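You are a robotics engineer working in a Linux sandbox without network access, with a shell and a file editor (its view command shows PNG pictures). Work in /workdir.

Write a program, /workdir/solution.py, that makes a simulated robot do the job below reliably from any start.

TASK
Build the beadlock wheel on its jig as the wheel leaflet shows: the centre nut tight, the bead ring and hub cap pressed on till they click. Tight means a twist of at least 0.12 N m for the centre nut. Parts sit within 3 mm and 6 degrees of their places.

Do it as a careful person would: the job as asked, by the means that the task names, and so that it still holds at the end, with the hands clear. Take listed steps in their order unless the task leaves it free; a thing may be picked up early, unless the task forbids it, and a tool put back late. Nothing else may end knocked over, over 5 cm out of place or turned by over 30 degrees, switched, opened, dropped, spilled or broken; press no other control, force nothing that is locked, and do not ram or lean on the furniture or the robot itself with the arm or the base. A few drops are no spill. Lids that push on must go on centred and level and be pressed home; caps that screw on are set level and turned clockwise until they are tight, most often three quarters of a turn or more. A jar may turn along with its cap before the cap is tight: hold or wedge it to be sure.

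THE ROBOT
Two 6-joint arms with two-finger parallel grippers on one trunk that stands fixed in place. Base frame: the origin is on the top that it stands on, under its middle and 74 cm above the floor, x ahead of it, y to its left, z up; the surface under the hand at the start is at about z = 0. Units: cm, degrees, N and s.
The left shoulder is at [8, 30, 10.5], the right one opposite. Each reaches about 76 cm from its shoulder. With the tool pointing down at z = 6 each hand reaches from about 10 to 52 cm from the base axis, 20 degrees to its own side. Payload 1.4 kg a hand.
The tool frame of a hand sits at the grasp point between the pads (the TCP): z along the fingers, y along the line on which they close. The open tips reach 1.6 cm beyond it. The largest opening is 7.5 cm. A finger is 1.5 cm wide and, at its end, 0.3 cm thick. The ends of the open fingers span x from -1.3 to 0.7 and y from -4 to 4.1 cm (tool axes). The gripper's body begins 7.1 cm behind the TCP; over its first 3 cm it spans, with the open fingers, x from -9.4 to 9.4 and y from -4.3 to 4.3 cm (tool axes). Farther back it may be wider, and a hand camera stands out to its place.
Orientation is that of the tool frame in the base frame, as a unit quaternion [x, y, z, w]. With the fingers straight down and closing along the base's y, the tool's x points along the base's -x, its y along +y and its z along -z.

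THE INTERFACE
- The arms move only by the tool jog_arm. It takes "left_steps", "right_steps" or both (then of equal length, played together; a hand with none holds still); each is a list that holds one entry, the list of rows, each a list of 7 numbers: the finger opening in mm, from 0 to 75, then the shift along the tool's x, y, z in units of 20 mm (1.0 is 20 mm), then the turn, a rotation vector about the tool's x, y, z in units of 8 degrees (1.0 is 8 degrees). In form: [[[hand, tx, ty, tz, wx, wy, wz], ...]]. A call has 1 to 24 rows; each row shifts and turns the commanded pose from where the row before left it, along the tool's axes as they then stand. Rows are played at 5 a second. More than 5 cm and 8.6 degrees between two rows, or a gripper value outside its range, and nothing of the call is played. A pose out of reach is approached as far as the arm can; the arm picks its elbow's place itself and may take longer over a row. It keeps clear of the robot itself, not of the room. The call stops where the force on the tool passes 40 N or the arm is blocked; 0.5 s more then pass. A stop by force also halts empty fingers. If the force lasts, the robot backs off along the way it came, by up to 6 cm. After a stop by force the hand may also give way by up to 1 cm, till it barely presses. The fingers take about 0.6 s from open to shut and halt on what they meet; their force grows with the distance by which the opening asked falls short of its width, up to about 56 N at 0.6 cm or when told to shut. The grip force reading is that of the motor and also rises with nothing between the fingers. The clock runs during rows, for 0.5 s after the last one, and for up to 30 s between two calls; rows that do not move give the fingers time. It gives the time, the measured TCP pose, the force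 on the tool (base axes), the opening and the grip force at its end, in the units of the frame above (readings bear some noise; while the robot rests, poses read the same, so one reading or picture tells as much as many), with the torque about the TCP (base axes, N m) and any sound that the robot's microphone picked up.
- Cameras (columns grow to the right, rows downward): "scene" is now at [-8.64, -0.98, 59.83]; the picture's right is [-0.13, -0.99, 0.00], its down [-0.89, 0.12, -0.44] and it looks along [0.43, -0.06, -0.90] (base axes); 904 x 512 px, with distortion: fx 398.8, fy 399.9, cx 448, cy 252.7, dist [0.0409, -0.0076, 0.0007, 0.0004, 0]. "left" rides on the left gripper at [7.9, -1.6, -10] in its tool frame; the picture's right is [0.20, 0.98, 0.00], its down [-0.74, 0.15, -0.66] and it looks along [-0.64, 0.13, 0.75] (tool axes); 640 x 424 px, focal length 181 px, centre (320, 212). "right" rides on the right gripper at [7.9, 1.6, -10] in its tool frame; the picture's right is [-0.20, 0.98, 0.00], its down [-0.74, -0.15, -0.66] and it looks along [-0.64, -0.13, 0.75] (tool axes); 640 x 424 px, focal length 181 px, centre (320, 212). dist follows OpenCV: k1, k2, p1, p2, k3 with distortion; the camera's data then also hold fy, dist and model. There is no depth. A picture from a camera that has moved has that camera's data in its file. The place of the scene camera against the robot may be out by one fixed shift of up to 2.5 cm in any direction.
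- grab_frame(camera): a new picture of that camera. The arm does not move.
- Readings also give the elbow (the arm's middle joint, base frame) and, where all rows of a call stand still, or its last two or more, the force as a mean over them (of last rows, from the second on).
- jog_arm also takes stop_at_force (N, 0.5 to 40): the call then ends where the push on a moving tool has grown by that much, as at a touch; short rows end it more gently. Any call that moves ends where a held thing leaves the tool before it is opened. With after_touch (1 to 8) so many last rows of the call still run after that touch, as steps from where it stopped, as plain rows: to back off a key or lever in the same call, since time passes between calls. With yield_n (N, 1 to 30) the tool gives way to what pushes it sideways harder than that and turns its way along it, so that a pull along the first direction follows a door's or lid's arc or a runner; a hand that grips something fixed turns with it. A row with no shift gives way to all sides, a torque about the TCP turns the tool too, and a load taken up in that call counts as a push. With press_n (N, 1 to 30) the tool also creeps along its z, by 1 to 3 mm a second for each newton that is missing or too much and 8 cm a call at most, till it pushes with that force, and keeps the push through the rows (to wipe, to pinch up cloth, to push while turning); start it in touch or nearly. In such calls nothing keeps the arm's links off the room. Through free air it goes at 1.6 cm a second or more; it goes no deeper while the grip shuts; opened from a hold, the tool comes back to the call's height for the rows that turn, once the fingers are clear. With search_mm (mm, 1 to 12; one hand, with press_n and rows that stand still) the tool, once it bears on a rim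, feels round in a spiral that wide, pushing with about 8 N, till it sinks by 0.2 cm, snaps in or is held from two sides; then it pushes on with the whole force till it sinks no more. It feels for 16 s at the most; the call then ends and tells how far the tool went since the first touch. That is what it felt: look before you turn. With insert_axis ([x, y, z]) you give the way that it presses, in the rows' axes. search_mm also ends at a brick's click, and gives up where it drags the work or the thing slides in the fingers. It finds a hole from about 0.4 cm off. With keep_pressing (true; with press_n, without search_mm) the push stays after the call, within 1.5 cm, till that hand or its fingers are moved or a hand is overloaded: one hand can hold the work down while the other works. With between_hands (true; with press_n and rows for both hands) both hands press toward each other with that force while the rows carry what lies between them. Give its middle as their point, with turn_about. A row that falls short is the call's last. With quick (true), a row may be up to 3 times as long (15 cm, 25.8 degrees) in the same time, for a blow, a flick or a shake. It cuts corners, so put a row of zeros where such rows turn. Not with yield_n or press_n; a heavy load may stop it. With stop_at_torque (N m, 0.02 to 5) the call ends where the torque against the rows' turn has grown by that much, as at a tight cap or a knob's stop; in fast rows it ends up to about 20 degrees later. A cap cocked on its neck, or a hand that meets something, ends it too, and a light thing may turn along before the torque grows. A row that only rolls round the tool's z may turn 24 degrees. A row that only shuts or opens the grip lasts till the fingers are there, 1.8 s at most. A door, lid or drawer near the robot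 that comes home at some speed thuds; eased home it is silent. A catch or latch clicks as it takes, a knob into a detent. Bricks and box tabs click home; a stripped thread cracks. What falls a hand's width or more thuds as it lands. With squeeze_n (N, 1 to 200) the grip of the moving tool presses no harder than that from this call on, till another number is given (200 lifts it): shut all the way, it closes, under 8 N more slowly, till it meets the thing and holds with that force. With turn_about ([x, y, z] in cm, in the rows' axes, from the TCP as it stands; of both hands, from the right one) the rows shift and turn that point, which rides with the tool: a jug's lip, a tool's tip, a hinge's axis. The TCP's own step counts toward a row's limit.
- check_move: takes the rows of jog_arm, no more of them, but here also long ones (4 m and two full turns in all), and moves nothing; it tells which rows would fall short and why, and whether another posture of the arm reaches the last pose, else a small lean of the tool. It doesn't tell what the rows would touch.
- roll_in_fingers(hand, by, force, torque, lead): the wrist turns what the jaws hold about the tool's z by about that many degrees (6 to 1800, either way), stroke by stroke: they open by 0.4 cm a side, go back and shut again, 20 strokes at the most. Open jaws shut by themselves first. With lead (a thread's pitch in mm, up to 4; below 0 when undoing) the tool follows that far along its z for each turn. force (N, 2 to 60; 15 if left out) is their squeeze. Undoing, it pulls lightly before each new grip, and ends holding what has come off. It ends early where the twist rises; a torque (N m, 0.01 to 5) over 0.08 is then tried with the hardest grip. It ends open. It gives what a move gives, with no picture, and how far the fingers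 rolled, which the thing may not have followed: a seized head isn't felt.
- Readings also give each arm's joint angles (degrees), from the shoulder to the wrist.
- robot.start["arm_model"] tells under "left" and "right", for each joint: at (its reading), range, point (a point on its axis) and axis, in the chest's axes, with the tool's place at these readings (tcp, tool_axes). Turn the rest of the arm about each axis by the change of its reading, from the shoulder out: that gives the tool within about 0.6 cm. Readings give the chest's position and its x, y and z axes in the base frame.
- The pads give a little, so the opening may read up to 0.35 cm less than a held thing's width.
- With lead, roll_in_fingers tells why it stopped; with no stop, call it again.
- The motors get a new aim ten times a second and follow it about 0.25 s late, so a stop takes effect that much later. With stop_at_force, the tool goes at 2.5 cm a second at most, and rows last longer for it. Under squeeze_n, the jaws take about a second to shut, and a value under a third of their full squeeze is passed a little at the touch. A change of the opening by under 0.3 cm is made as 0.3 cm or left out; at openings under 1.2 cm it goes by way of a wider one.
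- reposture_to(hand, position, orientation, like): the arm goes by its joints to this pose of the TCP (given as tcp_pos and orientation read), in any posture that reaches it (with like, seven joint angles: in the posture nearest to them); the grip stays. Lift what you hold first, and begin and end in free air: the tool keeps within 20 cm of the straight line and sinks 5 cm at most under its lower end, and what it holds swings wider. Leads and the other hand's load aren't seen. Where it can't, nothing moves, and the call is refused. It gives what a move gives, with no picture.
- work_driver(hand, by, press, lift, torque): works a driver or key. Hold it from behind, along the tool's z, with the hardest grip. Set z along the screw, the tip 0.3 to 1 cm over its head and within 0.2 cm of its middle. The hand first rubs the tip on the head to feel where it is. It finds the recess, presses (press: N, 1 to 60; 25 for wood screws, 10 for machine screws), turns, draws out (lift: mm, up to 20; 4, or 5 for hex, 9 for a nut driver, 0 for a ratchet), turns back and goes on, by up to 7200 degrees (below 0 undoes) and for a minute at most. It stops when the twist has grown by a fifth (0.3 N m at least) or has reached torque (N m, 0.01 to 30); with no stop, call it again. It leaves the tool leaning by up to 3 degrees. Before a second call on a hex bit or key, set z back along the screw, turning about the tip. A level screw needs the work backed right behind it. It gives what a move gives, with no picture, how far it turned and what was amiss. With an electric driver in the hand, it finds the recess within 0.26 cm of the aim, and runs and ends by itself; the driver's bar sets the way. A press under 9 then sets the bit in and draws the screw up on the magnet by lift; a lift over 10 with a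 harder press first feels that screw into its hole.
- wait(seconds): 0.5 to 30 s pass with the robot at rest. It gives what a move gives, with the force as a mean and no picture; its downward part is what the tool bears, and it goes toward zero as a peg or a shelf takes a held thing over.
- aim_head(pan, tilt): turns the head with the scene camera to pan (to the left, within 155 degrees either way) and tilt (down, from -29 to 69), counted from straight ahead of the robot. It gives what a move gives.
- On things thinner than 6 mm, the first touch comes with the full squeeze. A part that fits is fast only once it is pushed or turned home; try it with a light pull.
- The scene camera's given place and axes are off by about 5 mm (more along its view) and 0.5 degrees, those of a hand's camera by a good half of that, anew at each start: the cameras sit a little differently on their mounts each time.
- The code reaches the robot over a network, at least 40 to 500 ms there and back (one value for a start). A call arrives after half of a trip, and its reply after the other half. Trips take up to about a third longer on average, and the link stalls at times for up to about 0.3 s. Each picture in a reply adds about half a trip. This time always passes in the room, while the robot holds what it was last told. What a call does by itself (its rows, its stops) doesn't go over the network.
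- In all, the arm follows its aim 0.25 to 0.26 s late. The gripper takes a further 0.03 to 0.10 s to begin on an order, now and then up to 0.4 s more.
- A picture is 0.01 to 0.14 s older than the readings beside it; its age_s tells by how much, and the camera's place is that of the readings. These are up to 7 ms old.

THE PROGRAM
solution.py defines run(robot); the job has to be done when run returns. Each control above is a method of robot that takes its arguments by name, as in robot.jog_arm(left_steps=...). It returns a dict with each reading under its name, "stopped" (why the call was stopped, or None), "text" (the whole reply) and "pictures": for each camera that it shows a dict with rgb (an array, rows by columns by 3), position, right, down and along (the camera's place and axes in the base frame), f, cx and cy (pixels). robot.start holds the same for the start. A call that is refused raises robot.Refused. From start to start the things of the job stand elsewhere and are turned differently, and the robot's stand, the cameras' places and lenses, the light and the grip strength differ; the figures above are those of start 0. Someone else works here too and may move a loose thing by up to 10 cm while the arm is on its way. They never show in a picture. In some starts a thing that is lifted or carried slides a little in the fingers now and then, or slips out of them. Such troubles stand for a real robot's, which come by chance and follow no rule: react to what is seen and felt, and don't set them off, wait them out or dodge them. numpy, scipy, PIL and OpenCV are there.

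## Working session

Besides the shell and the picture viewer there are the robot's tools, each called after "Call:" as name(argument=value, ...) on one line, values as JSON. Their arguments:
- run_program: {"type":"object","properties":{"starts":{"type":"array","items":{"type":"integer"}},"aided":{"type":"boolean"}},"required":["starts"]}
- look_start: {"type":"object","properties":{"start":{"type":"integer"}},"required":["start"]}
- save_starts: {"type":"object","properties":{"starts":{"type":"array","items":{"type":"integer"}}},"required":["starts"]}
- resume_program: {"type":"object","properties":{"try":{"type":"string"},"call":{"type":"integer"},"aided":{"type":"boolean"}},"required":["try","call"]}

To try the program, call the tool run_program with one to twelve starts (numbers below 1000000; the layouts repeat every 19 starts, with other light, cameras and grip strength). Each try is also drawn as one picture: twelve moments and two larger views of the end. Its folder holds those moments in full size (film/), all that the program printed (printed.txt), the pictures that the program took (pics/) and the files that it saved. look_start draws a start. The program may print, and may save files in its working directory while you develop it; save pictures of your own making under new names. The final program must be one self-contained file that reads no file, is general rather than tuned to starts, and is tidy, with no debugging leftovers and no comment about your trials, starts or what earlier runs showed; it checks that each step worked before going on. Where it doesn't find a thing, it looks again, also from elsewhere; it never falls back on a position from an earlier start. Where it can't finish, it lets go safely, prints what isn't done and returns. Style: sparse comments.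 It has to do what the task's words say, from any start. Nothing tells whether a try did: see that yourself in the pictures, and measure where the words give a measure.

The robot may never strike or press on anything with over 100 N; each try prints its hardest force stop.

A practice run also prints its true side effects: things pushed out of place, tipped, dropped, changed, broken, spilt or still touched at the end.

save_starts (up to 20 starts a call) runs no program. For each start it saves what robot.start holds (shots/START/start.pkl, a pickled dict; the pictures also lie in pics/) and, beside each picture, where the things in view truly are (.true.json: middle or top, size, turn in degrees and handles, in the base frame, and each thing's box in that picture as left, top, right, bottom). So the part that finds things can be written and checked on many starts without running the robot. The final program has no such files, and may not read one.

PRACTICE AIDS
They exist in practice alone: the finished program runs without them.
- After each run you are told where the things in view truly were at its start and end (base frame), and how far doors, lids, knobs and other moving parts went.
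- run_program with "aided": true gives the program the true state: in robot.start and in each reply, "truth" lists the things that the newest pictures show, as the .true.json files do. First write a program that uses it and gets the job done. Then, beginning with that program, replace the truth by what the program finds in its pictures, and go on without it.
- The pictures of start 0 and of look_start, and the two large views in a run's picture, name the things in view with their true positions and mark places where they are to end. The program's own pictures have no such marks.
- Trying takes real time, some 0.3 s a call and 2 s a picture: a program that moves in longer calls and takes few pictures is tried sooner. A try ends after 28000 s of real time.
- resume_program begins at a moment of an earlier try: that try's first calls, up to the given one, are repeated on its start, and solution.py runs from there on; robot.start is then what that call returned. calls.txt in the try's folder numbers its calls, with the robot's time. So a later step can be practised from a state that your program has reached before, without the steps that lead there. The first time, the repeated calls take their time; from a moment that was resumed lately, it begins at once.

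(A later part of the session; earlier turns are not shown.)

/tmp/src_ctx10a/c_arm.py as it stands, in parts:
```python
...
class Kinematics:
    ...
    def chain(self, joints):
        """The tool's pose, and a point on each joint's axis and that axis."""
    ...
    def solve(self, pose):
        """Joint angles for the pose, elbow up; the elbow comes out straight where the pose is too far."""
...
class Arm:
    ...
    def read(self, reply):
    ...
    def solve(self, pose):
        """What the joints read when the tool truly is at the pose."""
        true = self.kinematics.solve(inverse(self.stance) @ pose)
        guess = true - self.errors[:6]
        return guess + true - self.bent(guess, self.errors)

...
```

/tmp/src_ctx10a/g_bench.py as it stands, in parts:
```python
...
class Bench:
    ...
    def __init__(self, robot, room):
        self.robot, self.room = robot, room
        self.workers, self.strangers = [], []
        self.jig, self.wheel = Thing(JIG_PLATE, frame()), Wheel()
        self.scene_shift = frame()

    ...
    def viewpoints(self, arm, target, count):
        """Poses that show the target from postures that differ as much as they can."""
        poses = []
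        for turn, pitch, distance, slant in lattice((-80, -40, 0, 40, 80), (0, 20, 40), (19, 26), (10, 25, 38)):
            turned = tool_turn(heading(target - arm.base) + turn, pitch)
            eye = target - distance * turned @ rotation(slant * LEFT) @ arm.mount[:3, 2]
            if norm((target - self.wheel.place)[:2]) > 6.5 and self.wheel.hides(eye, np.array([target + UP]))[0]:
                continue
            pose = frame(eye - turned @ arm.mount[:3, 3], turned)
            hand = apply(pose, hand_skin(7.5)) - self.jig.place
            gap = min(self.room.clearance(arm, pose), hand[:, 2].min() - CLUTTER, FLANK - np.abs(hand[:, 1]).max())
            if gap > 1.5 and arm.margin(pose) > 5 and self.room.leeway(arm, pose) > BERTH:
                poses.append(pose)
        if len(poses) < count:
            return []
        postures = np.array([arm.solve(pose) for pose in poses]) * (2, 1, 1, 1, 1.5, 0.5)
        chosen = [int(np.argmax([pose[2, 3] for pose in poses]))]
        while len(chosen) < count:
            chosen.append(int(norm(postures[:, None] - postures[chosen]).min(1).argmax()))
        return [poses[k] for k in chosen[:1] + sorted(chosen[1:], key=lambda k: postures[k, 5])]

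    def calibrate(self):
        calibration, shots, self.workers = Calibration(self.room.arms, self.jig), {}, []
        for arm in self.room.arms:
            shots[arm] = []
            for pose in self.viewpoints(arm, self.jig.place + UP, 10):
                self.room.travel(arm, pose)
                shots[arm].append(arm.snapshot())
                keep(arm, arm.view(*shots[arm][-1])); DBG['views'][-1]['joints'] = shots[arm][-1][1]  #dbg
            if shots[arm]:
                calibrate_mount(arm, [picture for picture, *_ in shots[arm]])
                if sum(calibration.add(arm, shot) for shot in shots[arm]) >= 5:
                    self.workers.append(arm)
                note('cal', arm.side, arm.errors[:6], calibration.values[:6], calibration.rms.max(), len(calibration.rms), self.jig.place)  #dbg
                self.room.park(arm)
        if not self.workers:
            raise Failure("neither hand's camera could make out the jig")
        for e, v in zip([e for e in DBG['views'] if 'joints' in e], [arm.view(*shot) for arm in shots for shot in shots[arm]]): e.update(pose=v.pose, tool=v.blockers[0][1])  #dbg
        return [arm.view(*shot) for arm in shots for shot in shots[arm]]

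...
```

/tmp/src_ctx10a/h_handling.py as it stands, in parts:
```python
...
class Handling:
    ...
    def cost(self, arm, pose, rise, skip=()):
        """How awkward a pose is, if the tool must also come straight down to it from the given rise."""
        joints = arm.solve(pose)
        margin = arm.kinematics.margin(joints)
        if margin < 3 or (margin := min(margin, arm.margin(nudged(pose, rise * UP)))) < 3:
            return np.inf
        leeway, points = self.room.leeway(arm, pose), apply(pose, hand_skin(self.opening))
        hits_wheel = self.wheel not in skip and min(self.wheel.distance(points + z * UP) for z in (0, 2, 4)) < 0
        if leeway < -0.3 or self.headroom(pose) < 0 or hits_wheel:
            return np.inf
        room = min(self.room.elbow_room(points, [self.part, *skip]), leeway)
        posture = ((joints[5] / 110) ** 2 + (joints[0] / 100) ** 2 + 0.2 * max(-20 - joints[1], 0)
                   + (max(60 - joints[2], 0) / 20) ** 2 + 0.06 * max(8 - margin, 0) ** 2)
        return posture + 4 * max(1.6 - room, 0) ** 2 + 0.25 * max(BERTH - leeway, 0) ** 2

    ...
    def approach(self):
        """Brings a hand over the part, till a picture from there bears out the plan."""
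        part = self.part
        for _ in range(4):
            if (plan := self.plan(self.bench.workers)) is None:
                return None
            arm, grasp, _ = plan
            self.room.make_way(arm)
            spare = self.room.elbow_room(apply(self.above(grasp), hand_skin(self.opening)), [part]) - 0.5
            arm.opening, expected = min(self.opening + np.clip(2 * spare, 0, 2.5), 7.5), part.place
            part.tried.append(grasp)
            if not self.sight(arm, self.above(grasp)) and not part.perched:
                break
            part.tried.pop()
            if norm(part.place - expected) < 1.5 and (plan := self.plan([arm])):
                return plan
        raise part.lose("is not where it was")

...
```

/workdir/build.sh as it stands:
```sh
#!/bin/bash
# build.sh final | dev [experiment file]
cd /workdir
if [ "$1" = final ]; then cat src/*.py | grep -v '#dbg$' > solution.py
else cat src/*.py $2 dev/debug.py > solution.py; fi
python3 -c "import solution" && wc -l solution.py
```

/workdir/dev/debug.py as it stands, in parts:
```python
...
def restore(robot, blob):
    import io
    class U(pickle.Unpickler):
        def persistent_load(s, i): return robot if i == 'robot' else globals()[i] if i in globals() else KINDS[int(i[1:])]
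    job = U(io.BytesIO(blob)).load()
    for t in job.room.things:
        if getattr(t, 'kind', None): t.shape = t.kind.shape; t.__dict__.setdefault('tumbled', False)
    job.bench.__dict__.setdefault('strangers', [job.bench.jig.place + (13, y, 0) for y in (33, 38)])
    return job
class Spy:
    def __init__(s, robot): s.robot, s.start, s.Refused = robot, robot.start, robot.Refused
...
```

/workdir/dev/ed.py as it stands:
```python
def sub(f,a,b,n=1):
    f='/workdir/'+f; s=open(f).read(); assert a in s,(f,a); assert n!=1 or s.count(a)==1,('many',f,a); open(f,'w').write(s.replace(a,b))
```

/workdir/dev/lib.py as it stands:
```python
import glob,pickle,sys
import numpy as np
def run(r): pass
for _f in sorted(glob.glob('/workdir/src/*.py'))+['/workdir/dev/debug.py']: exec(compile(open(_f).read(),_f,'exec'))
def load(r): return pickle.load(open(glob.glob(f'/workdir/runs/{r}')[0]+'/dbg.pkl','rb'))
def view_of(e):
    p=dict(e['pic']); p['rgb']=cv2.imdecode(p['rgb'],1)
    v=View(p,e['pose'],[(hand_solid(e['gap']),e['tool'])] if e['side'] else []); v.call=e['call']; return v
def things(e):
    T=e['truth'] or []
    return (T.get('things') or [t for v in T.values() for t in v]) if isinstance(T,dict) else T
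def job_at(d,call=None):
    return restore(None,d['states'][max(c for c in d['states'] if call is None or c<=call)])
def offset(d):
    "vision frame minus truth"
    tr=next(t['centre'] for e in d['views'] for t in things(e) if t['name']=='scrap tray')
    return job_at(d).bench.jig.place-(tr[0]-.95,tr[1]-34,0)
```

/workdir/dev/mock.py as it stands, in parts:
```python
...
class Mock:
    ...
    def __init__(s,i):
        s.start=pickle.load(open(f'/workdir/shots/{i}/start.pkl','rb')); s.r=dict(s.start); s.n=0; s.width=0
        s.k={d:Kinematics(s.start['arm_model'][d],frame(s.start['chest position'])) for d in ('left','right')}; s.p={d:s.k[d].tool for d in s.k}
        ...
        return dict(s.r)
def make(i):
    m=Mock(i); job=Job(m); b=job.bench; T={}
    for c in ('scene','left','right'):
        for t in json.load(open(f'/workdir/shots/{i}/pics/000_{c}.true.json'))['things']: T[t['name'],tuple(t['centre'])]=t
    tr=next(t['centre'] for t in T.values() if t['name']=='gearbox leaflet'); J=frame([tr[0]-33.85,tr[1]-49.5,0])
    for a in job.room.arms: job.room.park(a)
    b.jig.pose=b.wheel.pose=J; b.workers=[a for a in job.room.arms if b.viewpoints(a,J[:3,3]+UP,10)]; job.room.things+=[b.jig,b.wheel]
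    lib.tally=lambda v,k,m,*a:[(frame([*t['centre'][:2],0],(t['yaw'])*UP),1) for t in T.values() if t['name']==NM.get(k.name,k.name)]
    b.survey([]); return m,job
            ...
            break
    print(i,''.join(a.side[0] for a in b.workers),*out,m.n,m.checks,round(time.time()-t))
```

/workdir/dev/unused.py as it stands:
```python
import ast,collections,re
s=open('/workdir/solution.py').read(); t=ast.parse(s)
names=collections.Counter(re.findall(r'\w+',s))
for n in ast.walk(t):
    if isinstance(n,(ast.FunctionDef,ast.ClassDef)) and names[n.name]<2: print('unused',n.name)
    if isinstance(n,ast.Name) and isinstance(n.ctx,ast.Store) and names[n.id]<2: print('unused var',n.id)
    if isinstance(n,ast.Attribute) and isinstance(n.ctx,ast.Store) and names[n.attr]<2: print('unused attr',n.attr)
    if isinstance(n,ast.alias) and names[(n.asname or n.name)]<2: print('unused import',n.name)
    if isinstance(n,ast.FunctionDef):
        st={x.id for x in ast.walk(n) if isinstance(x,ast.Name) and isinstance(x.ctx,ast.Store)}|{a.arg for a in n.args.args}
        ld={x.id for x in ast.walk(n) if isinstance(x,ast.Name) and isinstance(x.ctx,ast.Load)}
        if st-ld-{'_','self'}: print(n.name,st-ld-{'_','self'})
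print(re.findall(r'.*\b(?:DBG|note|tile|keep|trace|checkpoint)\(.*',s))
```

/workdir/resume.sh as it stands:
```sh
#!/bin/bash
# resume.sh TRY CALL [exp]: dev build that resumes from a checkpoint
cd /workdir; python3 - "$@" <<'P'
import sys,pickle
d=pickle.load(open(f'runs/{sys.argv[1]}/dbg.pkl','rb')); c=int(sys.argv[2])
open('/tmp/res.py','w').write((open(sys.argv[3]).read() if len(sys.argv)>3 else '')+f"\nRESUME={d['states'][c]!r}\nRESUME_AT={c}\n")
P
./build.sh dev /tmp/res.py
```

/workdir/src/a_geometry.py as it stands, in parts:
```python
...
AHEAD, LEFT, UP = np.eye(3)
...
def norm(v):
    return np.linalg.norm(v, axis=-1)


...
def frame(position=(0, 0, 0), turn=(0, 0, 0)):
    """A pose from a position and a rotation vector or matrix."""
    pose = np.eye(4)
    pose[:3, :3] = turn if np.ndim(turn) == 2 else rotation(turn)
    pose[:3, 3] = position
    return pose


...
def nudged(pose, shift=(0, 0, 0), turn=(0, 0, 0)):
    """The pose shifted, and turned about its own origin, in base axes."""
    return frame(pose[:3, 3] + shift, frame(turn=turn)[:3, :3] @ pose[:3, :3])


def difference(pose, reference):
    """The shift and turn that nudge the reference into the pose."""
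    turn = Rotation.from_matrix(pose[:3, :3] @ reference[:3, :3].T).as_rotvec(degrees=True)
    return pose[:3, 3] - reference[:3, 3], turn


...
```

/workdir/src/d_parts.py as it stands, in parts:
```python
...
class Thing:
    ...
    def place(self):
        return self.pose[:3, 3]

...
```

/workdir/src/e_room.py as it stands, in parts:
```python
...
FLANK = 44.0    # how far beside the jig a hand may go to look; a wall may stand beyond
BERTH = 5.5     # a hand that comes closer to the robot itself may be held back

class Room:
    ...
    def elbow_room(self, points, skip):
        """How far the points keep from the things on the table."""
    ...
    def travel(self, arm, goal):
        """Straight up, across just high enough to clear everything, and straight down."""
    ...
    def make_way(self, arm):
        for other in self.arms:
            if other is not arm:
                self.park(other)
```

View /workdir/runs/042_start43/film.png

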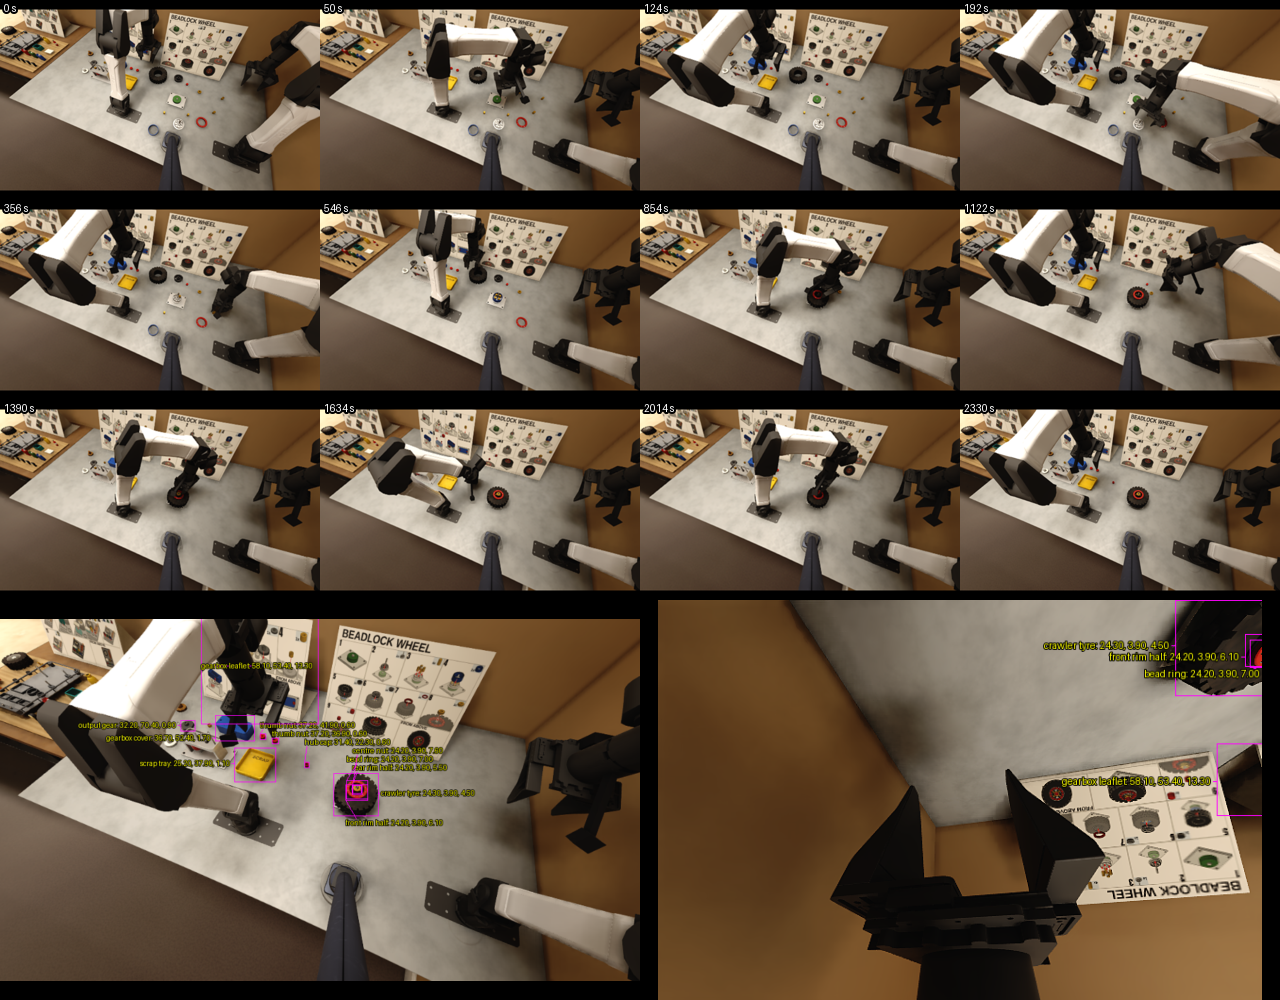

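```bash
cd /workdir/dev; python - <<'E'
import re
s=open('mock.py').read()
if 'worst' not in s:
    s=s.replace("s.n+=1\n","s.n+=1\n            q=s.k[d].solve(s.p[d]); P=s.k[d].chain(q)[1]; s.log.append((d,q,P))\n")
    s=s.replace("s.n=0; s.width=0","s.n=0; s.width=0; s.log=[]")
    s=s.replace("def make(i):","""def worst(m,J):
    out=[]
    for d in ('left','right'):
        L=[(abs(P[2][1])-max(30,abs(P[4][1])),q) for e,q,P in m.log if e==d]
        o,q=max(L,key=lambda t:t[0]); out.append(f'{d[0]}E{o:.1f}({q[0]:.0f},{q[1]:.0f})')
    out.append('W%.1f'%min(((J[0]+23-P[4][0])*1.37+P[4][2])/1.7 for e,q,P in m.log[60:]))
    return ' '.join(out)
def make(i):""")
    s=s.replace("m.n,m.checks,","worst(m,b.jig.place),m.n,m.checks,")
    open('mock.py','w').write(s)
E
(python mock.py 0 1 2 3 4 5 6 7 8 > /tmp/m1.txt &  python mock.py 9 10 11 12 13 14 15 16 17 18 > /tmp/m2.txt; wait); cat /tmp/m1.txt /tmp/m2.txt | tee /tmp/mock_before.txt
```

```text
0 lr re:l-0 br:r-0 br:r8 br:l-0 br:r-0 in:l-8L2.1 ty:l-0 fr:l-0 be:l16 ce:r8 hu:r8 lE1.1(18,-12) rE4.1(57,-15) W11.2 904 5 8
1 r re:r-0 br:r-0 br:r-0 br:r-0 br:r-0 in:r-0 ty:r-0 fr:r-0 be:r-0 ce:r-0 hu:r-0 lE-0.0(0,7) rE1.4(64,-8) W10.8 741 1 5
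2 lr re:r-0 br:l-0 br:r-0 br:l-0 br:l-0 in:l-0 ty:l-0 fr:l8 be:r8 ce:l-0 hu:r8 lE0.6(10,-13) rE0.9(15,-11) W15.0 924 2 9
3 lr re:l8 br:l-0 br:r-0 br:r8 br:l16 in:l-0 ty:l-0 fr:l-8L3.2 be:l-8 ce:l8 hu:r8 lE0.7(10,-13) rE0.6(8,-13) W11.7 854 5 9
4 lr re:r-0L4.3 br:r-0 br:r-0 br:l-0 br:l-0 in:l-8L2.3 ty:l-0 fr:r-0 be:l-0 ce:r-0 hu:r-0 lE3.5(71,-12) rE3.5(35,-18) W11.3 826 6 9
5 lr re:l-8L2.2 br:r-0 br:r-0 br:l-0 br:r-0 in:l-8L1.1 ty:l-0 fr:l-0 be:r-0 ce:r-0 hu:l-0 lE4.4(69,-15) rE1.6(24,-13) W12.3 945 14 10
6 lr re:l-0 br:r-0 br:r-0 br:r-0 br:r-8 in:l-0 ty:l-0 fr:r8 be:r-0 ce:r-0 hu:r-16L3.9 lE2.3(34,-13) rE7.1(65,-22) W12.3 1014 18 11
7 lr re:l-0 br:l-0 br:r-0 br:r8 br:l-0 in:l-0 ty:l-0 fr:l16 be:r8 ce:r8 hu:r8 lE2.7(51,-12) rE1.4(50,-8) W13.6 840 1 8
8 lr re:l-0 br:l16 br:l-8L3.7 br:r-0 br:r8 in:l-0 ty:l-0 fr:l-16 be:r8 ce:l-0 hu:l-0 lE1.4(22,-12) rE0.6(9,-12) W11.3 886 4 10
9 lr re:r-0 br:r-0 br:r8 br:l8 br:r-0 in:l-0 ty:l-0 fr:r8 be:l-0 ce:r8 hu:r8 lE2.8(39,-14) rE1.6(16,-17) W11.5 955 0 8
10 lr re:r-0 br:r-32c9L1.7 br:r-0 br:r-0 br:r-0 in:l-0 ty:l-0 fr:l8 be:r-0 ce:l-8 hu:r8 lE4.2(51,-16) rE0.8(12,-13) W12.5 946 6 9
11 r re:r-16c5L3.3 br:r-0 br:r-0 br:r-0 br:r-0 in:r-0 ty:r-0 fr:r-8 be:r-0 ce:r-0 hu:r-0 lE-0.0(-0,12) rE5.6(69,-18) W9.9 778 8 6
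12 lr re:r-0 br:r-8L3.5 br:r-0 br:r-0 br:r-0 in:l8 ty:l8 fr:r-0 be:r-0 ce:r-0 hu:r-0 lE2.2(46,-11) rE3.3(34,-17) W10.6 854 8 10
13 lr re:l-0 br:l-0 br:l-0 br:r-0L2.5 br:r-0 in:l-0 ty:l-0 fr:l8L4.3 be:r-0 ce:r-0 hu:r-0L4.3 lE7.2(70,-22) rE7.1(59,-23) W12.9 833 12 9
14 lr re:l-8L2.8 br:r-0 br:r8 br:r8 br:r-0 in:r-0 ty:l-0 fr:l-8 be:r8 ce:l-0 hu:r8 lE0.9(13,-13) rE0.6(9,-12) W15.6 956 4 10
15 lr re:l-0 br:l-0 br:r-0 br:l-0 br:r8 in:r-0 ty:l-0 fr:l-0 be:r8 ce:l-0 hu:l8 lE0.9(16,-11) rE0.6(11,-11) W11.6 906 0 10
16 lr re:l-0 br:r-0 br:r-0 br:r8 br:l-0 in:l-16c7L0.3 ty:l-0 fr:l-8c5L1.9 be:l-0 ce:r8 hu:l-0 lE8.5(80,-24) rE0.7(12,-12) W10.8 936 13 10
17 lr re:r16 br:r-0 br:r8 br:l-0 br:l-0 in:l-0 ty:l-0 fr:r8 be:l-0L4.0 ce:l-0 hu:l-0 lE1.5(23,-13) rE2.1(26,-15) W13.1 827 4 9
18 lr re:r8 br:r-0 br:r8 br:r-0 br:r-0 in:l-0 ty:l-0 fr:l8 be:r8 ce:l-16c8L1.3 hu:r8 lE1.7(44,-10) rE2.0(27,-14) W14.6 919 12 10
```

```bash
cd /workdir/dev; cp -r ../src /tmp/src_ctx11a; cat ed.py; cd /workdir; python - <<'E'
import sys; sys.path.insert(0,'dev')
from ed import sub
sub('src/e_room.py',"BERTH = 5.5 ","LEAN = -20.0    # the shoulder's angle beyond which the elbow may meet such a wall\nBERTH = 5.5 ")
sub('src/g_bench.py',"self.workers, self.strangers = [], []","self.workers, self.strangers, self.barred = [], [], []")
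sub('src/g_bench.py',"""            pose = frame(eye - turned @ arm.mount[:3, 3], turned)
""","""            pose = frame(eye - turned @ arm.mount[:3, 3], turned)
            if arm.solve(pose)[1] < LEAN or any(norm(difference(pose, other)[0]) < 4 for other in self.barred):
                continue
""")
sub('src/g_bench.py',"""    def calibrate(self):
""","""    def visit(self, arm, viewpoint):
        \"\"\"Takes the hand to the viewpoint, which stays barred if that fails.\"\"\"
        self.room.make_way(arm)
        self.barred.append(viewpoint)
        self.room.travel(arm, viewpoint)
        self.barred.pop()

    def calibrate(self):
""")
sub('src/g_bench.py',"""                self.room.travel(arm, pose)
                shots[arm].append""","""                self.visit(arm, pose)
                shots[arm].append""")
sub('src/g_bench.py',"""                    self.room.make_way(arm)
                    self.room.travel(arm, pose)
""","""                    self.visit(arm, pose)
""")
sub('src/h_handling.py',"""        joints = arm.solve(pose)
        margin = arm.kinematics.margin(joints)
        if margin < 3 or (margin := min(margin, arm.margin(nudged(pose, rise * UP)))) < 3:
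            return np.inf
""","""        joints, lifted = arm.solve(pose), arm.solve(nudged(pose, rise * UP))
        if (margin := min(map(arm.kinematics.margin, (joints, lifted)))) < 3:
            return np.inf
""")
sub('src/h_handling.py',"""        room = min(self.room.elbow_room(points, [self.part, *skip]), leeway)
        posture = ((joints[5] / 110) ** 2 + (joints[0] / 100) ** 2 + 0.2 * max(-20 - joints[1], 0)
                   + (max(60 - joints[2], 0) / 20) ** 2 + 0.06 * max(8 - margin, 0) ** 2)
""","""        wrist = arm.kinematics.chain(joints)[1][4] + (4.8, 0, -3.5)
        room = min(self.room.elbow_room(np.vstack([points, wrist]), [self.part, *skip]), leeway)
        posture = ((joints[5] / 110) ** 2 + (joints[0] / 100) ** 2 + 0.4 * max(LEAN - lifted[1], 0) ** 2
                   + (max(60 - joints[2], 0) / 20) ** 2 + 0.06 * max(8 - margin, 0) ** 2)
""")
sub('dev/debug.py',"    return job\n","    job.bench.__dict__.setdefault('barred', [])\n    return job\n")
E
cd dev; (python mock.py 0 1 2 3 4 5 6 7 8 > /tmp/m1.txt &  python mock.py 9 10 11 12 13 14 15 16 17 18 > /tmp/m2.txt; wait); cat /tmp/m1.txt /tmp/m2.txt > /tmp/mock_after.txt; diff <(sed 's/ [0-9]*$//' /tmp/mock_before.txt) <(sed 's/ [0-9]*$//' /tmp/mock_after.txt); tail -3 /tmp/mock_after.txt
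```

```text
def sub(f,a,b,n=1):
    f='/workdir/'+f; s=open(f).read(); assert a in s,(f,a); assert n!=1 or s.count(a)==1,('many',f,a); open(f,'w').write(s.replace(a,b))
7c7
< 6 lr re:l-0 br:r-0 br:r-0 br:r-0 br:r-8 in:l-0 ty:l-0 fr:r8 be:r-0 ce:r-0 hu:r-16L3.9 lE2.3(34,-13) rE7.1(65,-22) W12.3 1014 18
---
> 6 lr re:l-0 br:r-0 br:r-0 br:r-0 br:r-8 in:l-0 ty:l-0 fr:r8 be:r-0 ce:r-0 hu:r-16L3.9 lE2.3(34,-13) rE5.5(68,-18) W12.3 1012 20
14c14
< 13 lr re:l-0 br:l-0 br:l-0 br:r-0L2.5 br:r-0 in:l-0 ty:l-0 fr:l8L4.3 be:r-0 ce:r-0 hu:r-0L4.3 lE7.2(70,-22) rE7.1(59,-23) W12.9 833 12
---
> 13 lr re:l-0 br:l-0 br:l-8 br:r-8L2.5 br:r-0 in:l-0 ty:l-0 fr:l8L4.3 be:r-0 ce:r-0 hu:r-8L4.5 lE4.7(63,-16) rE4.9(57,-17) W12.9 840 20
17c17
< 16 lr re:l-0 br:r-0 br:r-0 br:r8 br:l-0 in:l-16c7L0.3 ty:l-0 fr:l-8c5L1.9 be:l-0 ce:r8 hu:l-0 lE8.5(80,-24) rE0.7(12,-12) W10.8 936 13
---
> 16 lr re:l-0 br:r-0 br:r-0 br:r8 br:l-0 in:l-16c7L1.3 ty:l-0 fr:l-8c5L1.9 be:l-0 ce:r8 hu:l-0 lE6.2(74,-19) rE0.7(12,-12) W10.8 926 13
16 lr re:l-0 br:r-0 br:r-0 br:r8 br:l-0 in:l-16c7L1.3 ty:l-0 fr:l-8c5L1.9 be:l-0 ce:r8 hu:l-0 lE6.2(74,-19) rE0.7(12,-12) W10.8 926 13 11
17 lr re:r16 br:r-0 br:r8 br:l-0 br:l-0 in:l-0 ty:l-0 fr:r8 be:l-0L4.0 ce:l-0 hu:l-0 lE1.5(23,-13) rE2.1(26,-15) W13.1 827 4 10
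18 lr re:r8 br:r-0 br:r8 br:r-0 br:r-0 in:l-0 ty:l-0 fr:l8 be:r8 ce:l-16c8L1.3 hu:r8 lE1.7(44,-10) rE2.0(27,-14) W14.6 919 12 11
```

```bash
cd /workdir/dev; cat > t.py <<'E'
from mock import *
import lib
for i in (0,1,4,5,11,2):
    m,job=make(i); b=job.bench; J=b.jig.place.copy(); job.room.things.clear(); job.room.surveyed=None; b.wheel.pose=frame()
    out=[]
    for dx,dy in ((0,0),(-2.5,0),(2.5,0),(0,2.5),(0,-2.5)):
        b.jig.pose=frame(J+(dx,dy,0))
        for a in job.room.arms:
            n=[]
            for lean in (-90,-20):
                lib.LEAN=lean
                lo=0
                for c in (4,10,14,20,30):
                    if b.viewpoints(a,b.jig.place+UP,c): lo=c
                    else: break
                n.append(lo)
            out.append(f'{a.side[0]}{n}')
    print(i,J,*out)
E
python t.py; cd /workdir; ./resume.sh 053_start78 66
```

```text
0 [29.25  3.9   0.  ] l[20, 20] r[14, 14] l[20, 20] r[20, 20] l[20, 20] r[14, 14] l[20, 20] r[14, 14] l[20, 20] r[20, 20]
1 [ 29.25 -36.1    0.  ] l[0, 0] r[20, 14] l[0, 0] r[20, 14] l[0, 0] r[20, 20] l[0, 0] r[20, 14] l[0, 0] r[20, 14]
4 [24.25 -1.1   0.  ] l[20, 20] r[20, 14] l[14, 14] r[14, 14] l[20, 20] r[20, 20] l[20, 14] r[20, 20] l[20, 20] r[20, 14]
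5 [24.25  3.9   0.  ] l[20, 14] r[20, 20] l[14, 14] r[14, 14] l[20, 20] r[20, 20] l[20, 14] r[14, 14] l[20, 14] r[20, 20]
11 [ 24.25 -11.1    0.  ] l[4, 4] r[20, 20] l[4, 4] r[20, 14] l[10, 10] r[20, 20] l[14, 14] r[20, 20] l[4, 4] r[20, 14]
2 [29.25  3.9   0.  ] l[20, 20] r[14, 14] l[20, 20] r[20, 20] l[20, 20] r[14, 14] l[20, 20] r[14, 14] l[20, 20] r[20, 20]
2159 solution.py
```

Call:
resume_program(try="053_start78", call=66, aided=true)

```text
start 78: the program ran to its end; ended at 1193 s after 419 calls; force stops 0; side effects: none; picture: runs/054_start78/film.png
truly, at the start (base frame, cm): rear rim half middle [24.3, -11.2, 3.3], turned 50.0 degrees; brass weight middle [22.3, -1.3, 1.1], turned 158.0 degrees; brass weight middle [32.3, -4.3, 1.1], turned 96.0 degrees; brass weight middle [35.6, 12.2, 1.1], turned 177.0 degrees; brass weight middle [41.1, 13.5, 1.1], turned 42.0 degrees; inner ring middle [23.9, 14.0, 1.3], turned -82.0 degrees; crawler tyre middle [35.9, 22.9, 2.0], turned 82.0 degrees; front rim half middle [41.6, 1.3, 1.0], turned -82.0 degrees; bead ring middle [16.7, 5.1, 0.5], turned 43.0 degrees; centre nut middle [40.3, 9.2, 0.5], turned -20.0 degrees; hub cap middle [25.9, -19.9, 0.6], turned -166.0 degrees; thumb nut middle [42.2, 36.9, 0.6], turned -90.0 degrees; thumb nut middle [42.2, 41.9, 0.6], turned -90.0 degrees; scrap tray middle [30.2, 37.9, 1.1], turned -90.0 degrees; gearbox cover middle [41.7, 52.4, 1.7], turned -90.0 degrees; gearbox leaflet middle [63.1, 53.4, 13.3], turned -90.0 degrees
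truly, at the end (base frame, cm): rear rim half middle [29.2, 3.9, 5.5], turned 90.0 degrees; brass weight middle [30.2, 5.0, 4.0], turned 129.0 degrees; inner ring middle [29.2, 3.9, 3.8], turned -110.0 degrees; crawler tyre middle [29.3, 3.9, 4.5], turned 100.0 degrees; front rim half middle [29.2, 4.0, 6.1], turned -152.0 degrees; bead ring middle [29.2, 4.0, 7.0], turned -45.0 degrees; centre nut middle [29.2, 3.9, 7.6], turned -36.0 degrees; hub cap middle [29.2, 3.9, 8.8], turned -87.0 degrees; scrap tray middle [30.2, 37.9, 1.1], turned -90.0 degrees; thumb nut middle [42.2, 36.9, 0.6], turned -90.0 degrees; thumb nut middle [42.2, 41.9, 0.6], turned -90.0 degrees; gearbox cover middle [41.7, 52.4, 1.7], turned -90.0 degrees
The wheel is built.
calls 485 pics 61 cpu 107
```

```bash
cd /workdir; grep -c "leant" runs/054_start78/notes.txt; ./build.sh final; awk 'length>120' solution.py; cd dev; python unused.py; cd ..; grep -n "#" solution.py | cut -c1-150; python -c "import ast;ast.parse(open('solution.py').read())"; python -m pyflakes solution.py 2>&1 | head; cp solution.py /tmp/solution_055.py
```

```text
0
2037 solution.py
['                    tangents.append(np.tile(UP, (len(heights), 1)))', '                tangents.append(np.tile(unit(b - a), (len(points[-1]), 1)))', '        weights = np.triu(np.tile([0, 1.4, 1.0, 0.45, 0.4, 0.8], (6, 1))) * 0.0981', '    wave = np.tile(np.exp(6j * np.radians(heading(spokes.T))), 7)']
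29:# ---------------------------------------------------------------- geometry
209:# ---------------------------------------------------------------- pictures
359:# ---------------------------------------------------------------- arms
362:# Sections of a finger in the tool frame: z, least x, greatest x, thickness.
466:    # Joint offsets, sag per N m, and the camera's shift and turn on its mount.
611:# ---------------------------------------------------------------- the wheel's parts
624:    rim: tuple = ()         # radius and height of its clearest circle
625:    seat: float = 0         # height of its foot on the jig
626:    sink: float = 0         # how much lower it goes when it is fastened
627:    entry: float = 0        # how far above its seat it meets the first close fit
628:    width: float = 0        # as the fingers read it
629:    tips: float = 0         # height of the fingertips over its foot
630:    offset: tuple = (0, 0)  # of the fingers from its axis, along the tool's x and y
631:    period: float = 0       # the turn after which it looks the same, unless it is round
632:    recline: float = 90     # its tilt when it is set down on its side
738:# ---------------------------------------------------------------- finding the parts
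948:# ---------------------------------------------------------------- moving about
952:CLUTTER = 8.0   # how high things may stand where nobody has looked
953:FLANK = 44.0    # how far beside the jig a hand may go to look; a wall may stand beyond
954:LEAN = -20.0    # the shoulder's angle beyond which the elbow may meet such a wall
955:BERTH = 5.5     # a hand that comes closer to the robot itself may be held back
1095:# ---------------------------------------------------------------- finding the jig, and calibrating on it
1200:# ---------------------------------------------------------------- keeping track of the bench
1517:# ---------------------------------------------------------------- picking and placing
1584:            # The stud has to pass between the fingers.
1730:            # One picture does not tell well which way a part went, so a fresh grip is better.
1784:            # A part that catches late is nearer to the camera than it looked.
1827:# ---------------------------------------------------------------- pressing and tightening
1928:        # The wheel has turned along on the jig's peg, so it is turned back to the middle of its play.
1953:# ---------------------------------------------------------------- the job
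python3.13: No module named pyflakes
```

Call:
run_program(starts=[120,121,122,123,124,125,127,130])

```text
start 120: the program ran to its end; ended at 906 s after 543 calls; force stops 0; side effects: none; picture: runs/055_start120/film.png
truly, at the start (base frame, cm): rear rim half middle [18.5, 16.5, 3.3], turned 40.0 degrees; brass weight middle [31.4, -1.3, 1.1], turned -33.0 degrees; brass weight middle [19.6, -8.9, 1.1], turned 163.0 degrees; brass weight middle [13.5, -13.0, 1.1], turned -103.0 degrees; brass weight middle [6.1, -15.3, 1.1], turned -5.0 degrees; inner ring middle [37.9, 24.4, 1.3], turned -14.0 degrees; crawler tyre middle [35.9, 12.6, 2.0], turned 91.0 degrees; front rim half middle [41.4, -1.5, 1.0], turned 3.0 degrees; bead ring middle [33.9, -16.1, 0.5], turned -107.0 degrees; centre nut middle [19.5, 8.7, 0.5], turned 55.0 degrees; hub cap middle [14.3, -1.0, 0.6], turned -112.0 degrees; thumb nut middle [37.2, 31.9, 0.6], turned -90.0 degrees; thumb nut middle [37.2, 36.9, 0.6], turned -90.0 degrees; scrap tray middle [25.2, 32.9, 1.1], turned -90.0 degrees; gearbox cover middle [36.7, 47.4, 1.7], turned -90.0 degrees; gearbox leaflet middle [58.1, 48.4, 13.3], turned -90.0 degrees
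truly, at the end (base frame, cm): rear rim half middle [24.2, -1.1, 5.5], turned 0.0 degrees; brass weight middle [23.1, -2.2, 4.0], turned 14.0 degrees; brass weight middle [25.2, -0.1, 4.0], turned -69.0 degrees; inner ring middle [24.2, -1.2, 3.8], turned -58.0 degrees; crawler tyre middle [24.2, -1.1, 4.5], turned 62.0 degrees; front rim half middle [24.2, -1.2, 6.1], turned 10.0 degrees; bead ring middle [24.2, -1.2, 7.0], turned -93.0 degrees; centre nut middle [24.2, -1.1, 7.6], turned -6.0 degrees; hub cap middle [24.2, -1.1, 8.8], turned 84.0 degrees; scrap tray middle [25.2, 32.9, 1.1], turned -90.0 degrees; thumb nut middle [37.2, 31.9, 0.6], turned -90.0 degrees; thumb nut middle [37.2, 36.9, 0.6], turned -90.0 degrees; gearbox cover middle [36.7, 47.4, 1.7], turned -90.0 degrees; gearbox leaflet middle [58.1, 48.4, 13.3], turned -90.0 degrees; output gear middle [32.2, 65.4, 0.9], turned -90.0 degrees
The wheel is built.

start 121: the program ran to its end; ended at 907 s after 459 calls; force stops 0; side effects: none; picture: runs/055_start121/film.png
truly, at the start (base frame, cm): rear rim half middle [15.0, 2.8, 3.3], turned 175.0 degrees; brass weight middle [14.9, 13.7, 1.1], turned 70.0 degrees; brass weight middle [31.9, -14.2, 1.1], turned 148.0 degrees; brass weight middle [41.2, -23.2, 1.1], turned 163.0 degrees; brass weight middle [29.9, -7.2, 1.1], turned -114.0 degrees; inner ring middle [37.8, 8.5, 1.3], turned -155.0 degrees; crawler tyre middle [40.0, 21.3, 2.0], turned 10.0 degrees; front rim half middle [48.1, 6.2, 1.0], turned -150.0 degrees; bead ring middle [44.9, -7.5, 0.5], turned 125.0 degrees; centre nut middle [19.2, -12.3, 0.5], turned 93.0 degrees; hub cap middle [25.8, -22.3, 0.6], turned 49.0 degrees; thumb nut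 middle [42.2, 36.9, 0.6], turned -90.0 degrees; thumb nut middle [42.2, 41.9, 0.6], turned -90.0 degrees; scrap tray middle [30.2, 37.9, 1.1], turned -90.0 degrees; gearbox cover middle [41.7, 52.4, 1.7], turned -90.0 degrees; gearbox leaflet middle [63.1, 53.4, 13.3], turned -90.0 degrees
truly, at the end (base frame, cm): rear rim half middle [29.2, 3.9, 5.5], turned 180.0 degrees; brass weight middle [30.2, 5.0, 4.0], turned 162.0 degrees; brass weight middle [28.1, 2.9, 4.0], turned -112.0 degrees; inner ring middle [29.2, 4.0, 3.8], turned -156.0 degrees; crawler tyre middle [29.2, 4.0, 4.5], turned 39.0 degrees; front rim half middle [29.2, 4.0, 6.1], turned -163.0 degrees; bead ring middle [29.2, 4.0, 7.0], turned 154.0 degrees; centre nut middle [29.2, 3.9, 7.6], turned 83.0 degrees; hub cap middle [29.2, 3.9, 8.8], turned 123.0 degrees; scrap tray middle [30.2, 37.9, 1.1], turned -90.0 degrees; thumb nut middle [42.2, 36.9, 0.6], turned -90.0 degrees; gearbox cover middle [41.7, 52.4, 1.7], turned -90.0 degrees
The wheel is built.

start 122: the program ran to its end; ended at 889 s after 450 calls; force stops 0; side effects: none; picture: runs/055_start122/film.png
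truly, at the start (base frame, cm): rear rim half middle [25.9, 24.2, 3.3], turned -49.0 degrees; brass weight middle [50.3, 2.9, 1.1], turned 28.0 degrees; brass weight middle [12.2, -0.4, 1.1], turned 123.0 degrees; brass weight middle [33.8, -5.5, 1.1], turned 169.0 degrees; brass weight middle [48.6, -17.3, 1.1], turned -1.0 degrees; inner ring middle [15.4, 9.5, 1.3], turned 115.0 degrees; crawler tyre middle [38.4, 23.8, 2.0], turned 180.0 degrees; front rim half middle [30.2, 12.1, 1.0], turned 12.0 degrees; bead ring middle [32.4, -24.0, 0.5], turned 144.0 degrees; centre nut middle [19.4, -3.3, 0.5], turned -57.0 degrees; hub cap middle [18.5, 0.7, 0.6], turned 24.0 degrees; thumb nut middle [42.2, 36.9, 0.6], turned -90.0 degrees; thumb nut middle [42.2, 41.9, 0.6], turned -90.0 degrees; scrap tray middle [30.2, 37.9, 1.1], turned -90.0 degrees; gearbox cover middle [41.7, 52.4, 1.7], turned -90.0 degrees; gearbox leaflet middle [63.1, 53.4, 13.3], turned -90.0 degrees
truly, at the end (base frame, cm): brass weight middle [28.1, 2.7, 4.0], turned 173.0 degrees; brass weight middle [30.2, 4.9, 4.0], turned 27.0 degrees; inner ring middle [29.2, 3.9, 3.8], turned 115.0 degrees; crawler tyre middle [29.2, 3.9, 4.5], turned 179.0 degrees; front rim half middle [29.2, 3.9, 6.1], turned -3.0 degrees; bead ring middle [29.2, 3.9, 6.9], turned -170.0 degrees; centre nut middle [29.2, 3.9, 7.6], turned 17.0 degrees; hub cap middle [29.2, 3.9, 8.8], turned 38.0 degrees; scrap tray middle [30.2, 37.9, 1.1], turned -90.0 degrees; thumb nut middle [42.2, 36.9, 0.6], turned -90.0 degrees; gearbox cover middle [41.7, 52.4, 1.7], turned -90.0 degrees
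The wheel is built.

start 123: the program ran to its end; ended at 957 s after 478 calls; force stops 0; side effects: none; picture: runs/055_start123/film.png
truly, at the start (base frame, cm): rear rim half middle [26.0, -10.9, 3.3], turned 85.0 degrees; brass weight middle [17.5, -2.9, 1.1], turned -66.0 degrees; brass weight middle [23.4, -23.3, 1.1], turned -5.0 degrees; brass weight middle [44.3, 3.2, 1.1], turned -98.0 degrees; brass weight middle [27.0, -24.3, 1.1], turned 167.0 degrees; inner ring middle [14.8, 3.2, 1.3], turned 135.0 degrees; crawler tyre middle [43.7, 23.2, 2.0], turned 51.0 degrees; front rim half middle [44.9, -20.3, 1.0], turned -36.0 degrees; bead ring middle [17.2, 16.8, 0.5], turned -4.0 degrees; centre nut middle [39.3, -12.3, 0.5], turned 58.0 degrees; hub cap middle [47.8, -8.9, 0.6], turned 109.0 degrees; thumb nut middle [42.2, 36.9, 0.6], turned -90.0 degrees; thumb nut middle [42.2, 41.9, 0.6], turned -90.0 degrees; scrap tray middle [30.2, 37.9, 1.1], turned -90.0 degrees; gearbox cover middle [41.7, 52.4, 1.7], turned -90.0 degrees; gearbox leaflet middle [63.1, 53.4, 13.3], turned -90.0 degrees
truly, at the end (base frame, cm): rear rim half middle [29.2, 3.9, 5.5], turned 90.0 degrees; brass weight middle [30.2, 5.0, 4.0], turned 76.0 degrees; inner ring middle [29.2, 3.9, 3.8], turned 165.0 degrees; crawler tyre middle [29.2, 3.8, 4.5], turned 20.0 degrees; front rim half middle [29.2, 3.9, 6.1], turned 27.0 degrees; bead ring middle [29.2, 3.9, 7.0], turned -50.0 degrees; centre nut middle [29.2, 3.9, 7.6], turned 69.0 degrees; hub cap middle [29.2, 3.9, 8.8], turned 136.0 degrees; scrap tray middle [30.2, 37.9, 1.1], turned -90.0 degrees; thumb nut middle [42.2, 36.9, 0.6], turned -90.0 degrees; thumb nut middle [42.2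, 41.9, 0.6], turned -90.0 degrees; gearbox cover middle [41.7, 52.4, 1.7], turned -90.0 degrees
Trouble: the brass weight slid in the fingers.
The wheel is built.

start 124: the program ran to its end; ended at 719 s after 372 calls; force stops 0; side effects: none; picture: runs/055_start124/film.png
truly, at the start (base frame, cm): rear rim half middle [17.2, 0.9, 3.3], turned -71.0 degrees; brass weight middle [14.3, -25.6, 1.1], turned -47.0 degrees; brass weight middle [46.6, -3.8, 1.1], turned -40.0 degrees; brass weight middle [24.2, -8.9, 1.1], turned 65.0 degrees; brass weight middle [33.1, -30.6, 1.1], turned -144.0 degrees; inner ring middle [27.5, 13.1, 1.3], turned 59.0 degrees; crawler tyre middle [41.8, 16.7, 2.0], turned 134.0 degrees; front rim half middle [16.8, 14.5, 1.0], turned 151.0 degrees; bead ring middle [32.1, -13.8, 0.5], turned -132.0 degrees; centre nut middle [37.8, 0.5, 0.5], turned 42.0 degrees; hub cap middle [41.5, -14.5, 0.6], turned -2.0 degrees; thumb nut middle [42.2, 31.9, 0.6], turned -90.0 degrees; thumb nut middle [42.2, 36.9, 0.6], turned -90.0 degrees; scrap tray middle [30.2, 32.9, 1.1], turned -90.0 degrees; gearbox cover middle [41.7, 47.4, 1.7], turned -90.0 degrees; gearbox leaflet middle [63.1, 48.4, 13.3], turned -90.0 degrees
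truly, at the end (base frame, cm): rear rim half middle [23.5, -5.2, 3.9], turned -92.0 degrees; brass weight middle [24.8, -6.3, 2.6], turned -108.0 degrees; brass weight middle [24.8, -4.2, 2.6], turned -28.0 degrees; brass weight middle [22.7, -6.3, 2.2], turned 89.0 degrees; brass weight middle [22.8, -4.2, 2.2], turned -54.0 degrees; inner ring middle [23.8, -5.2, 2.2], turned 42.0 degrees; crawler tyre middle [37.6, 16.6, 2.0], turned 108.0 degrees; front rim half middle [16.8, 14.5, 1.0], turned 151.0 degrees; bead ring middle [32.1, -13.8, 0.5], turned -132.0 degrees; centre nut middle [37.8, 0.5, 0.5], turned 42.0 degrees; hub cap middle [41.5, -14.5, 0.6], turned -2.0 degrees; scrap tray middle [30.2, 32.9, 1.1], turned -90.0 degrees; thumb nut middle [42.2, 31.9, 0.6], turned -90.0 degrees; thumb nut middle [42.2, 36.9, 0.6], turned -90.0 degrees; gearbox cover middle [41.7, 47.4, 1.7], turned -90.0 degrees; output gear middle [37.2, 65.4, 0.9], turned -90.0 degrees
Trouble: the wheel is not as it was left.
Trouble: the wheel is not as it was left.
Trouble: the wheel is not as it was left.
Trouble: the wheel is not as it was left.
Trouble: the wheel is not as it was left.
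Trouble: the wheel is not as it was left.
Trouble: the wheel is not as it was left.
Trouble: the wheel is not as it was left.
Trouble: the wheel is not as it was left.
Not done: fit the tyre, fit the front rim half, fit the bead ring, press the bead ring home, fit the centre nut, tighten the centre nut, fit the hub cap, press the hub cap home.

start 125: the program ran to its end; ended at 789 s after 398 calls; force stops 0; side effects: none; picture: runs/055_start125/film.png
truly, at the start (base frame, cm): rear rim half middle [2.9, -11.2, 3.3], turned -38.0 degrees; brass weight middle [15.5, 5.9, 1.1], turned 169.0 degrees; brass weight middle [39.7, -6.4, 1.1], turned -10.0 degrees; brass weight middle [33.5, -8.2, 1.1], turned 178.0 degrees; brass weight middle [28.0, -37.1, 1.1], turned -58.0 degrees; inner ring middle [24.1, 10.1, 1.3], turned -120.0 degrees; crawler tyre middle [37.2, 4.4, 2.0], turned -156.0 degrees; front rim half middle [33.2, -14.4, 1.0], turned -98.0 degrees; bead ring middle [23.6, -0.8, 0.5], turned -49.0 degrees; centre nut middle [24.7, -22.6, 0.5], turned -111.0 degrees; hub cap middle [43.8, -13.6, 0.6], turned 124.0 degrees; thumb nut middle [37.2, 26.9, 0.6], turned -90.0 degrees; gearbox cover middle [36.7, 37.4, 1.7], turned -90.0 degrees; thumb nut middle [37.2, 21.9, 0.6], turned -90.0 degrees; scrap tray middle [25.2, 22.9, 1.1], turned -90.0 degrees; gearbox leaflet middle [58.1, 38.4, 13.3], turned -90.0 degrees
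truly, at the end (base frame, cm): inner ring middle [24.2, -11.2, 3.8], turned -93.0 degrees; crawler tyre middle [24.2, -11.2, 4.5], turned -143.0 degrees; front rim half middle [24.2, -11.1, 6.1], turned 27.0 degrees; bead ring middle [24.2, -11.1, 7.0], turned -67.0 degrees; centre nut middle [24.2, -11.1, 7.6], turned -60.0 degrees; hub cap middle [24.2, -11.1, 8.8], turned 92.0 degrees; scrap tray middle [25.2, 22.9, 1.1], turned -90.0 degrees; gearbox cover middle [36.7, 37.4, 1.7], turned -90.0 degrees; thumb nut middle [37.2, 26.9, 0.6], turned -90.0 degrees; thumb nut middle [37.2, 21.9, 0.6], turned -90.0 degrees; output gear middle [32.2, 55.4, 0.9], turned -90.0 degrees; gearbox leaflet middle [58.1, 38.4, 13.3], turned -90.0 degrees; wheel leaflet middle [58.1, -12.1, 13.3], turned -90.0 degrees
The wheel is built.

start 127: the program ran to its end; ended at 829 s after 444 calls; force stops 0; side effects: none; picture: runs/055_start127/film.png
truly, at the start (base frame, cm): rear rim half middle [14.9, 5.5, 3.3], turned -49.0 degrees; brass weight middle [41.7, 4.6, 1.1], turned -75.0 degrees; brass weight middle [7.5, 14.8, 1.1], turned 23.0 degrees; brass weight middle [10.1, -16.8, 1.1], turned -116.0 degrees; brass weight middle [32.5, -3.4, 1.1], turned -134.0 degrees; inner ring middle [23.0, 15.4, 1.3], turned 107.0 degrees; crawler tyre middle [35.1, 14.6, 2.0], turned 166.0 degrees; front rim half middle [13.4, -4.7, 1.0], turned -153.0 degrees; bead ring middle [33.6, -14.6, 0.5], turned 30.0 degrees; centre nut middle [25.2, 8.3, 0.5], turned 95.0 degrees; hub cap middle [18.0, -21.8, 0.6], turned -46.0 degrees; thumb nut middle [37.2, 31.9, 0.6], turned -90.0 degrees; thumb nut middle [37.2, 36.9, 0.6], turned -90.0 degrees; scrap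 tray middle [25.2, 32.9, 1.1], turned -90.0 degrees; gearbox cover middle [36.7, 47.4, 1.7], turned -90.0 degrees; gearbox leaflet middle [58.1, 48.4, 13.3], turned -90.0 degrees
truly, at the end (base frame, cm): rear rim half middle [24.2, -1.1, 5.5], turned -90.0 degrees; brass weight middle [25.2, -2.2, 4.0], turned -39.0 degrees; brass weight middle [25.3, 0.0, 4.0], turned -85.0 degrees; brass weight middle [23.1, -2.2, 4.0], turned -72.0 degrees; brass weight middle [23.2, -0.1, 4.0], turned -140.0 degrees; inner ring middle [24.2, -1.2, 3.8], turned 48.0 degrees; crawler tyre middle [24.1, -1.2, 4.5], turned 121.0 degrees; front rim half middle [24.2, -1.2, 6.1], turned -28.0 degrees; bead ring middle [24.2, -1.2, 7.0], turned 46.0 degrees; centre nut middle [24.2, -1.1, 7.6], turned 91.0 degrees; hub cap middle [24.2, -1.1, 8.8], turned -161.0 degrees; scrap tray middle [25.2, 32.9, 1.1], turned -90.0 degrees; thumb nut middle [37.2, 31.9, 0.6], turned -90.0 degrees; thumb nut middle [37.2, 36.9, 0.6], turned -90.0 degrees; gearbox cover middle [36.7, 47.4, 1.7], turned -90.0 degrees; gearbox leaflet middle [58.1, 48.4, 13.3], turned -90.0 degrees
The wheel is built.

start 130: the program ran to its end; ended at 953 s after 458 calls; force stops 0; side effects: none; picture: runs/055_start130/film.png
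truly, at the start (base frame, cm): rear rim half middle [27.4, 16.2, 3.3], turned -40.0 degrees; brass weight middle [35.4, -4.1, 1.1], turned -40.0 degrees; brass weight middle [30.9, -3.2, 1.1], turned 119.0 degrees; brass weight middle [44.8, -5.2, 1.1], turned -3.0 degrees; brass weight middle [16.3, 7.9, 1.1], turned -1.0 degrees; inner ring middle [14.5, 22.8, 1.3], turned -150.0 degrees; crawler tyre middle [40.4, 17.6, 2.0], turned -179.0 degrees; front rim half middle [10.1, 1.4, 1.0], turned -138.0 degrees; bead ring middle [24.0, -7.6, 0.5], turned 69.0 degrees; centre nut middle [28.5, -14.5, 0.5], turned -74.0 degrees; hub cap middle [11.1, 14.8, 0.6], turned 89.0 degrees; thumb nut middle [37.2, 36.9, 0.6], turned -90.0 degrees; thumb nut middle [37.2, 41.9, 0.6], turned -90.0 degrees; scrap tray middle [25.2, 37.9, 1.1], turned -90.0 degrees; gearbox cover middle [36.7, 52.4, 1.7], turned -90.0 degrees; gearbox leaflet middle [58.1, 53.4, 13.3], turned -90.0 degrees
truly, at the end (base frame, cm): rear rim half middle [24.2, 3.9, 5.5], turned -90.0 degrees; brass weight middle [25.2, 5.0, 4.0], turned -40.0 degrees; brass weight middle [23.1, 2.9, 4.0], turned 11.0 degrees; inner ring middle [24.1, 3.9, 3.8], turned -77.0 degrees; crawler tyre middle [24.1, 3.9, 4.5], turned 146.0 degrees; front rim half middle [24.2, 3.9, 6.1], turned -34.0 degrees; bead ring middle [24.2, 3.9, 7.0], turned 67.0 degrees; centre nut middle [24.2, 3.9, 7.6], turned -36.0 degrees; hub cap middle [24.2, 3.9, 8.8], turned 43.0 degrees; scrap tray middle [25.2, 37.9, 1.1], turned -90.0 degrees; thumb nut middle [37.2, 36.9, 0.6], turned -90.0 degrees; thumb nut middle [37.2, 41.9, 0.6], turned -90.0 degrees; gearbox cover middle [36.7, 52.4, 1.7], turned -90.0 degrees; gearbox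 leaflet middle [58.1, 53.4, 13.3], turned -90.0 degrees; wheel leaflet middle [58.1, 2.9, 13.3], turned -90.0 degrees
The wheel is built.
```

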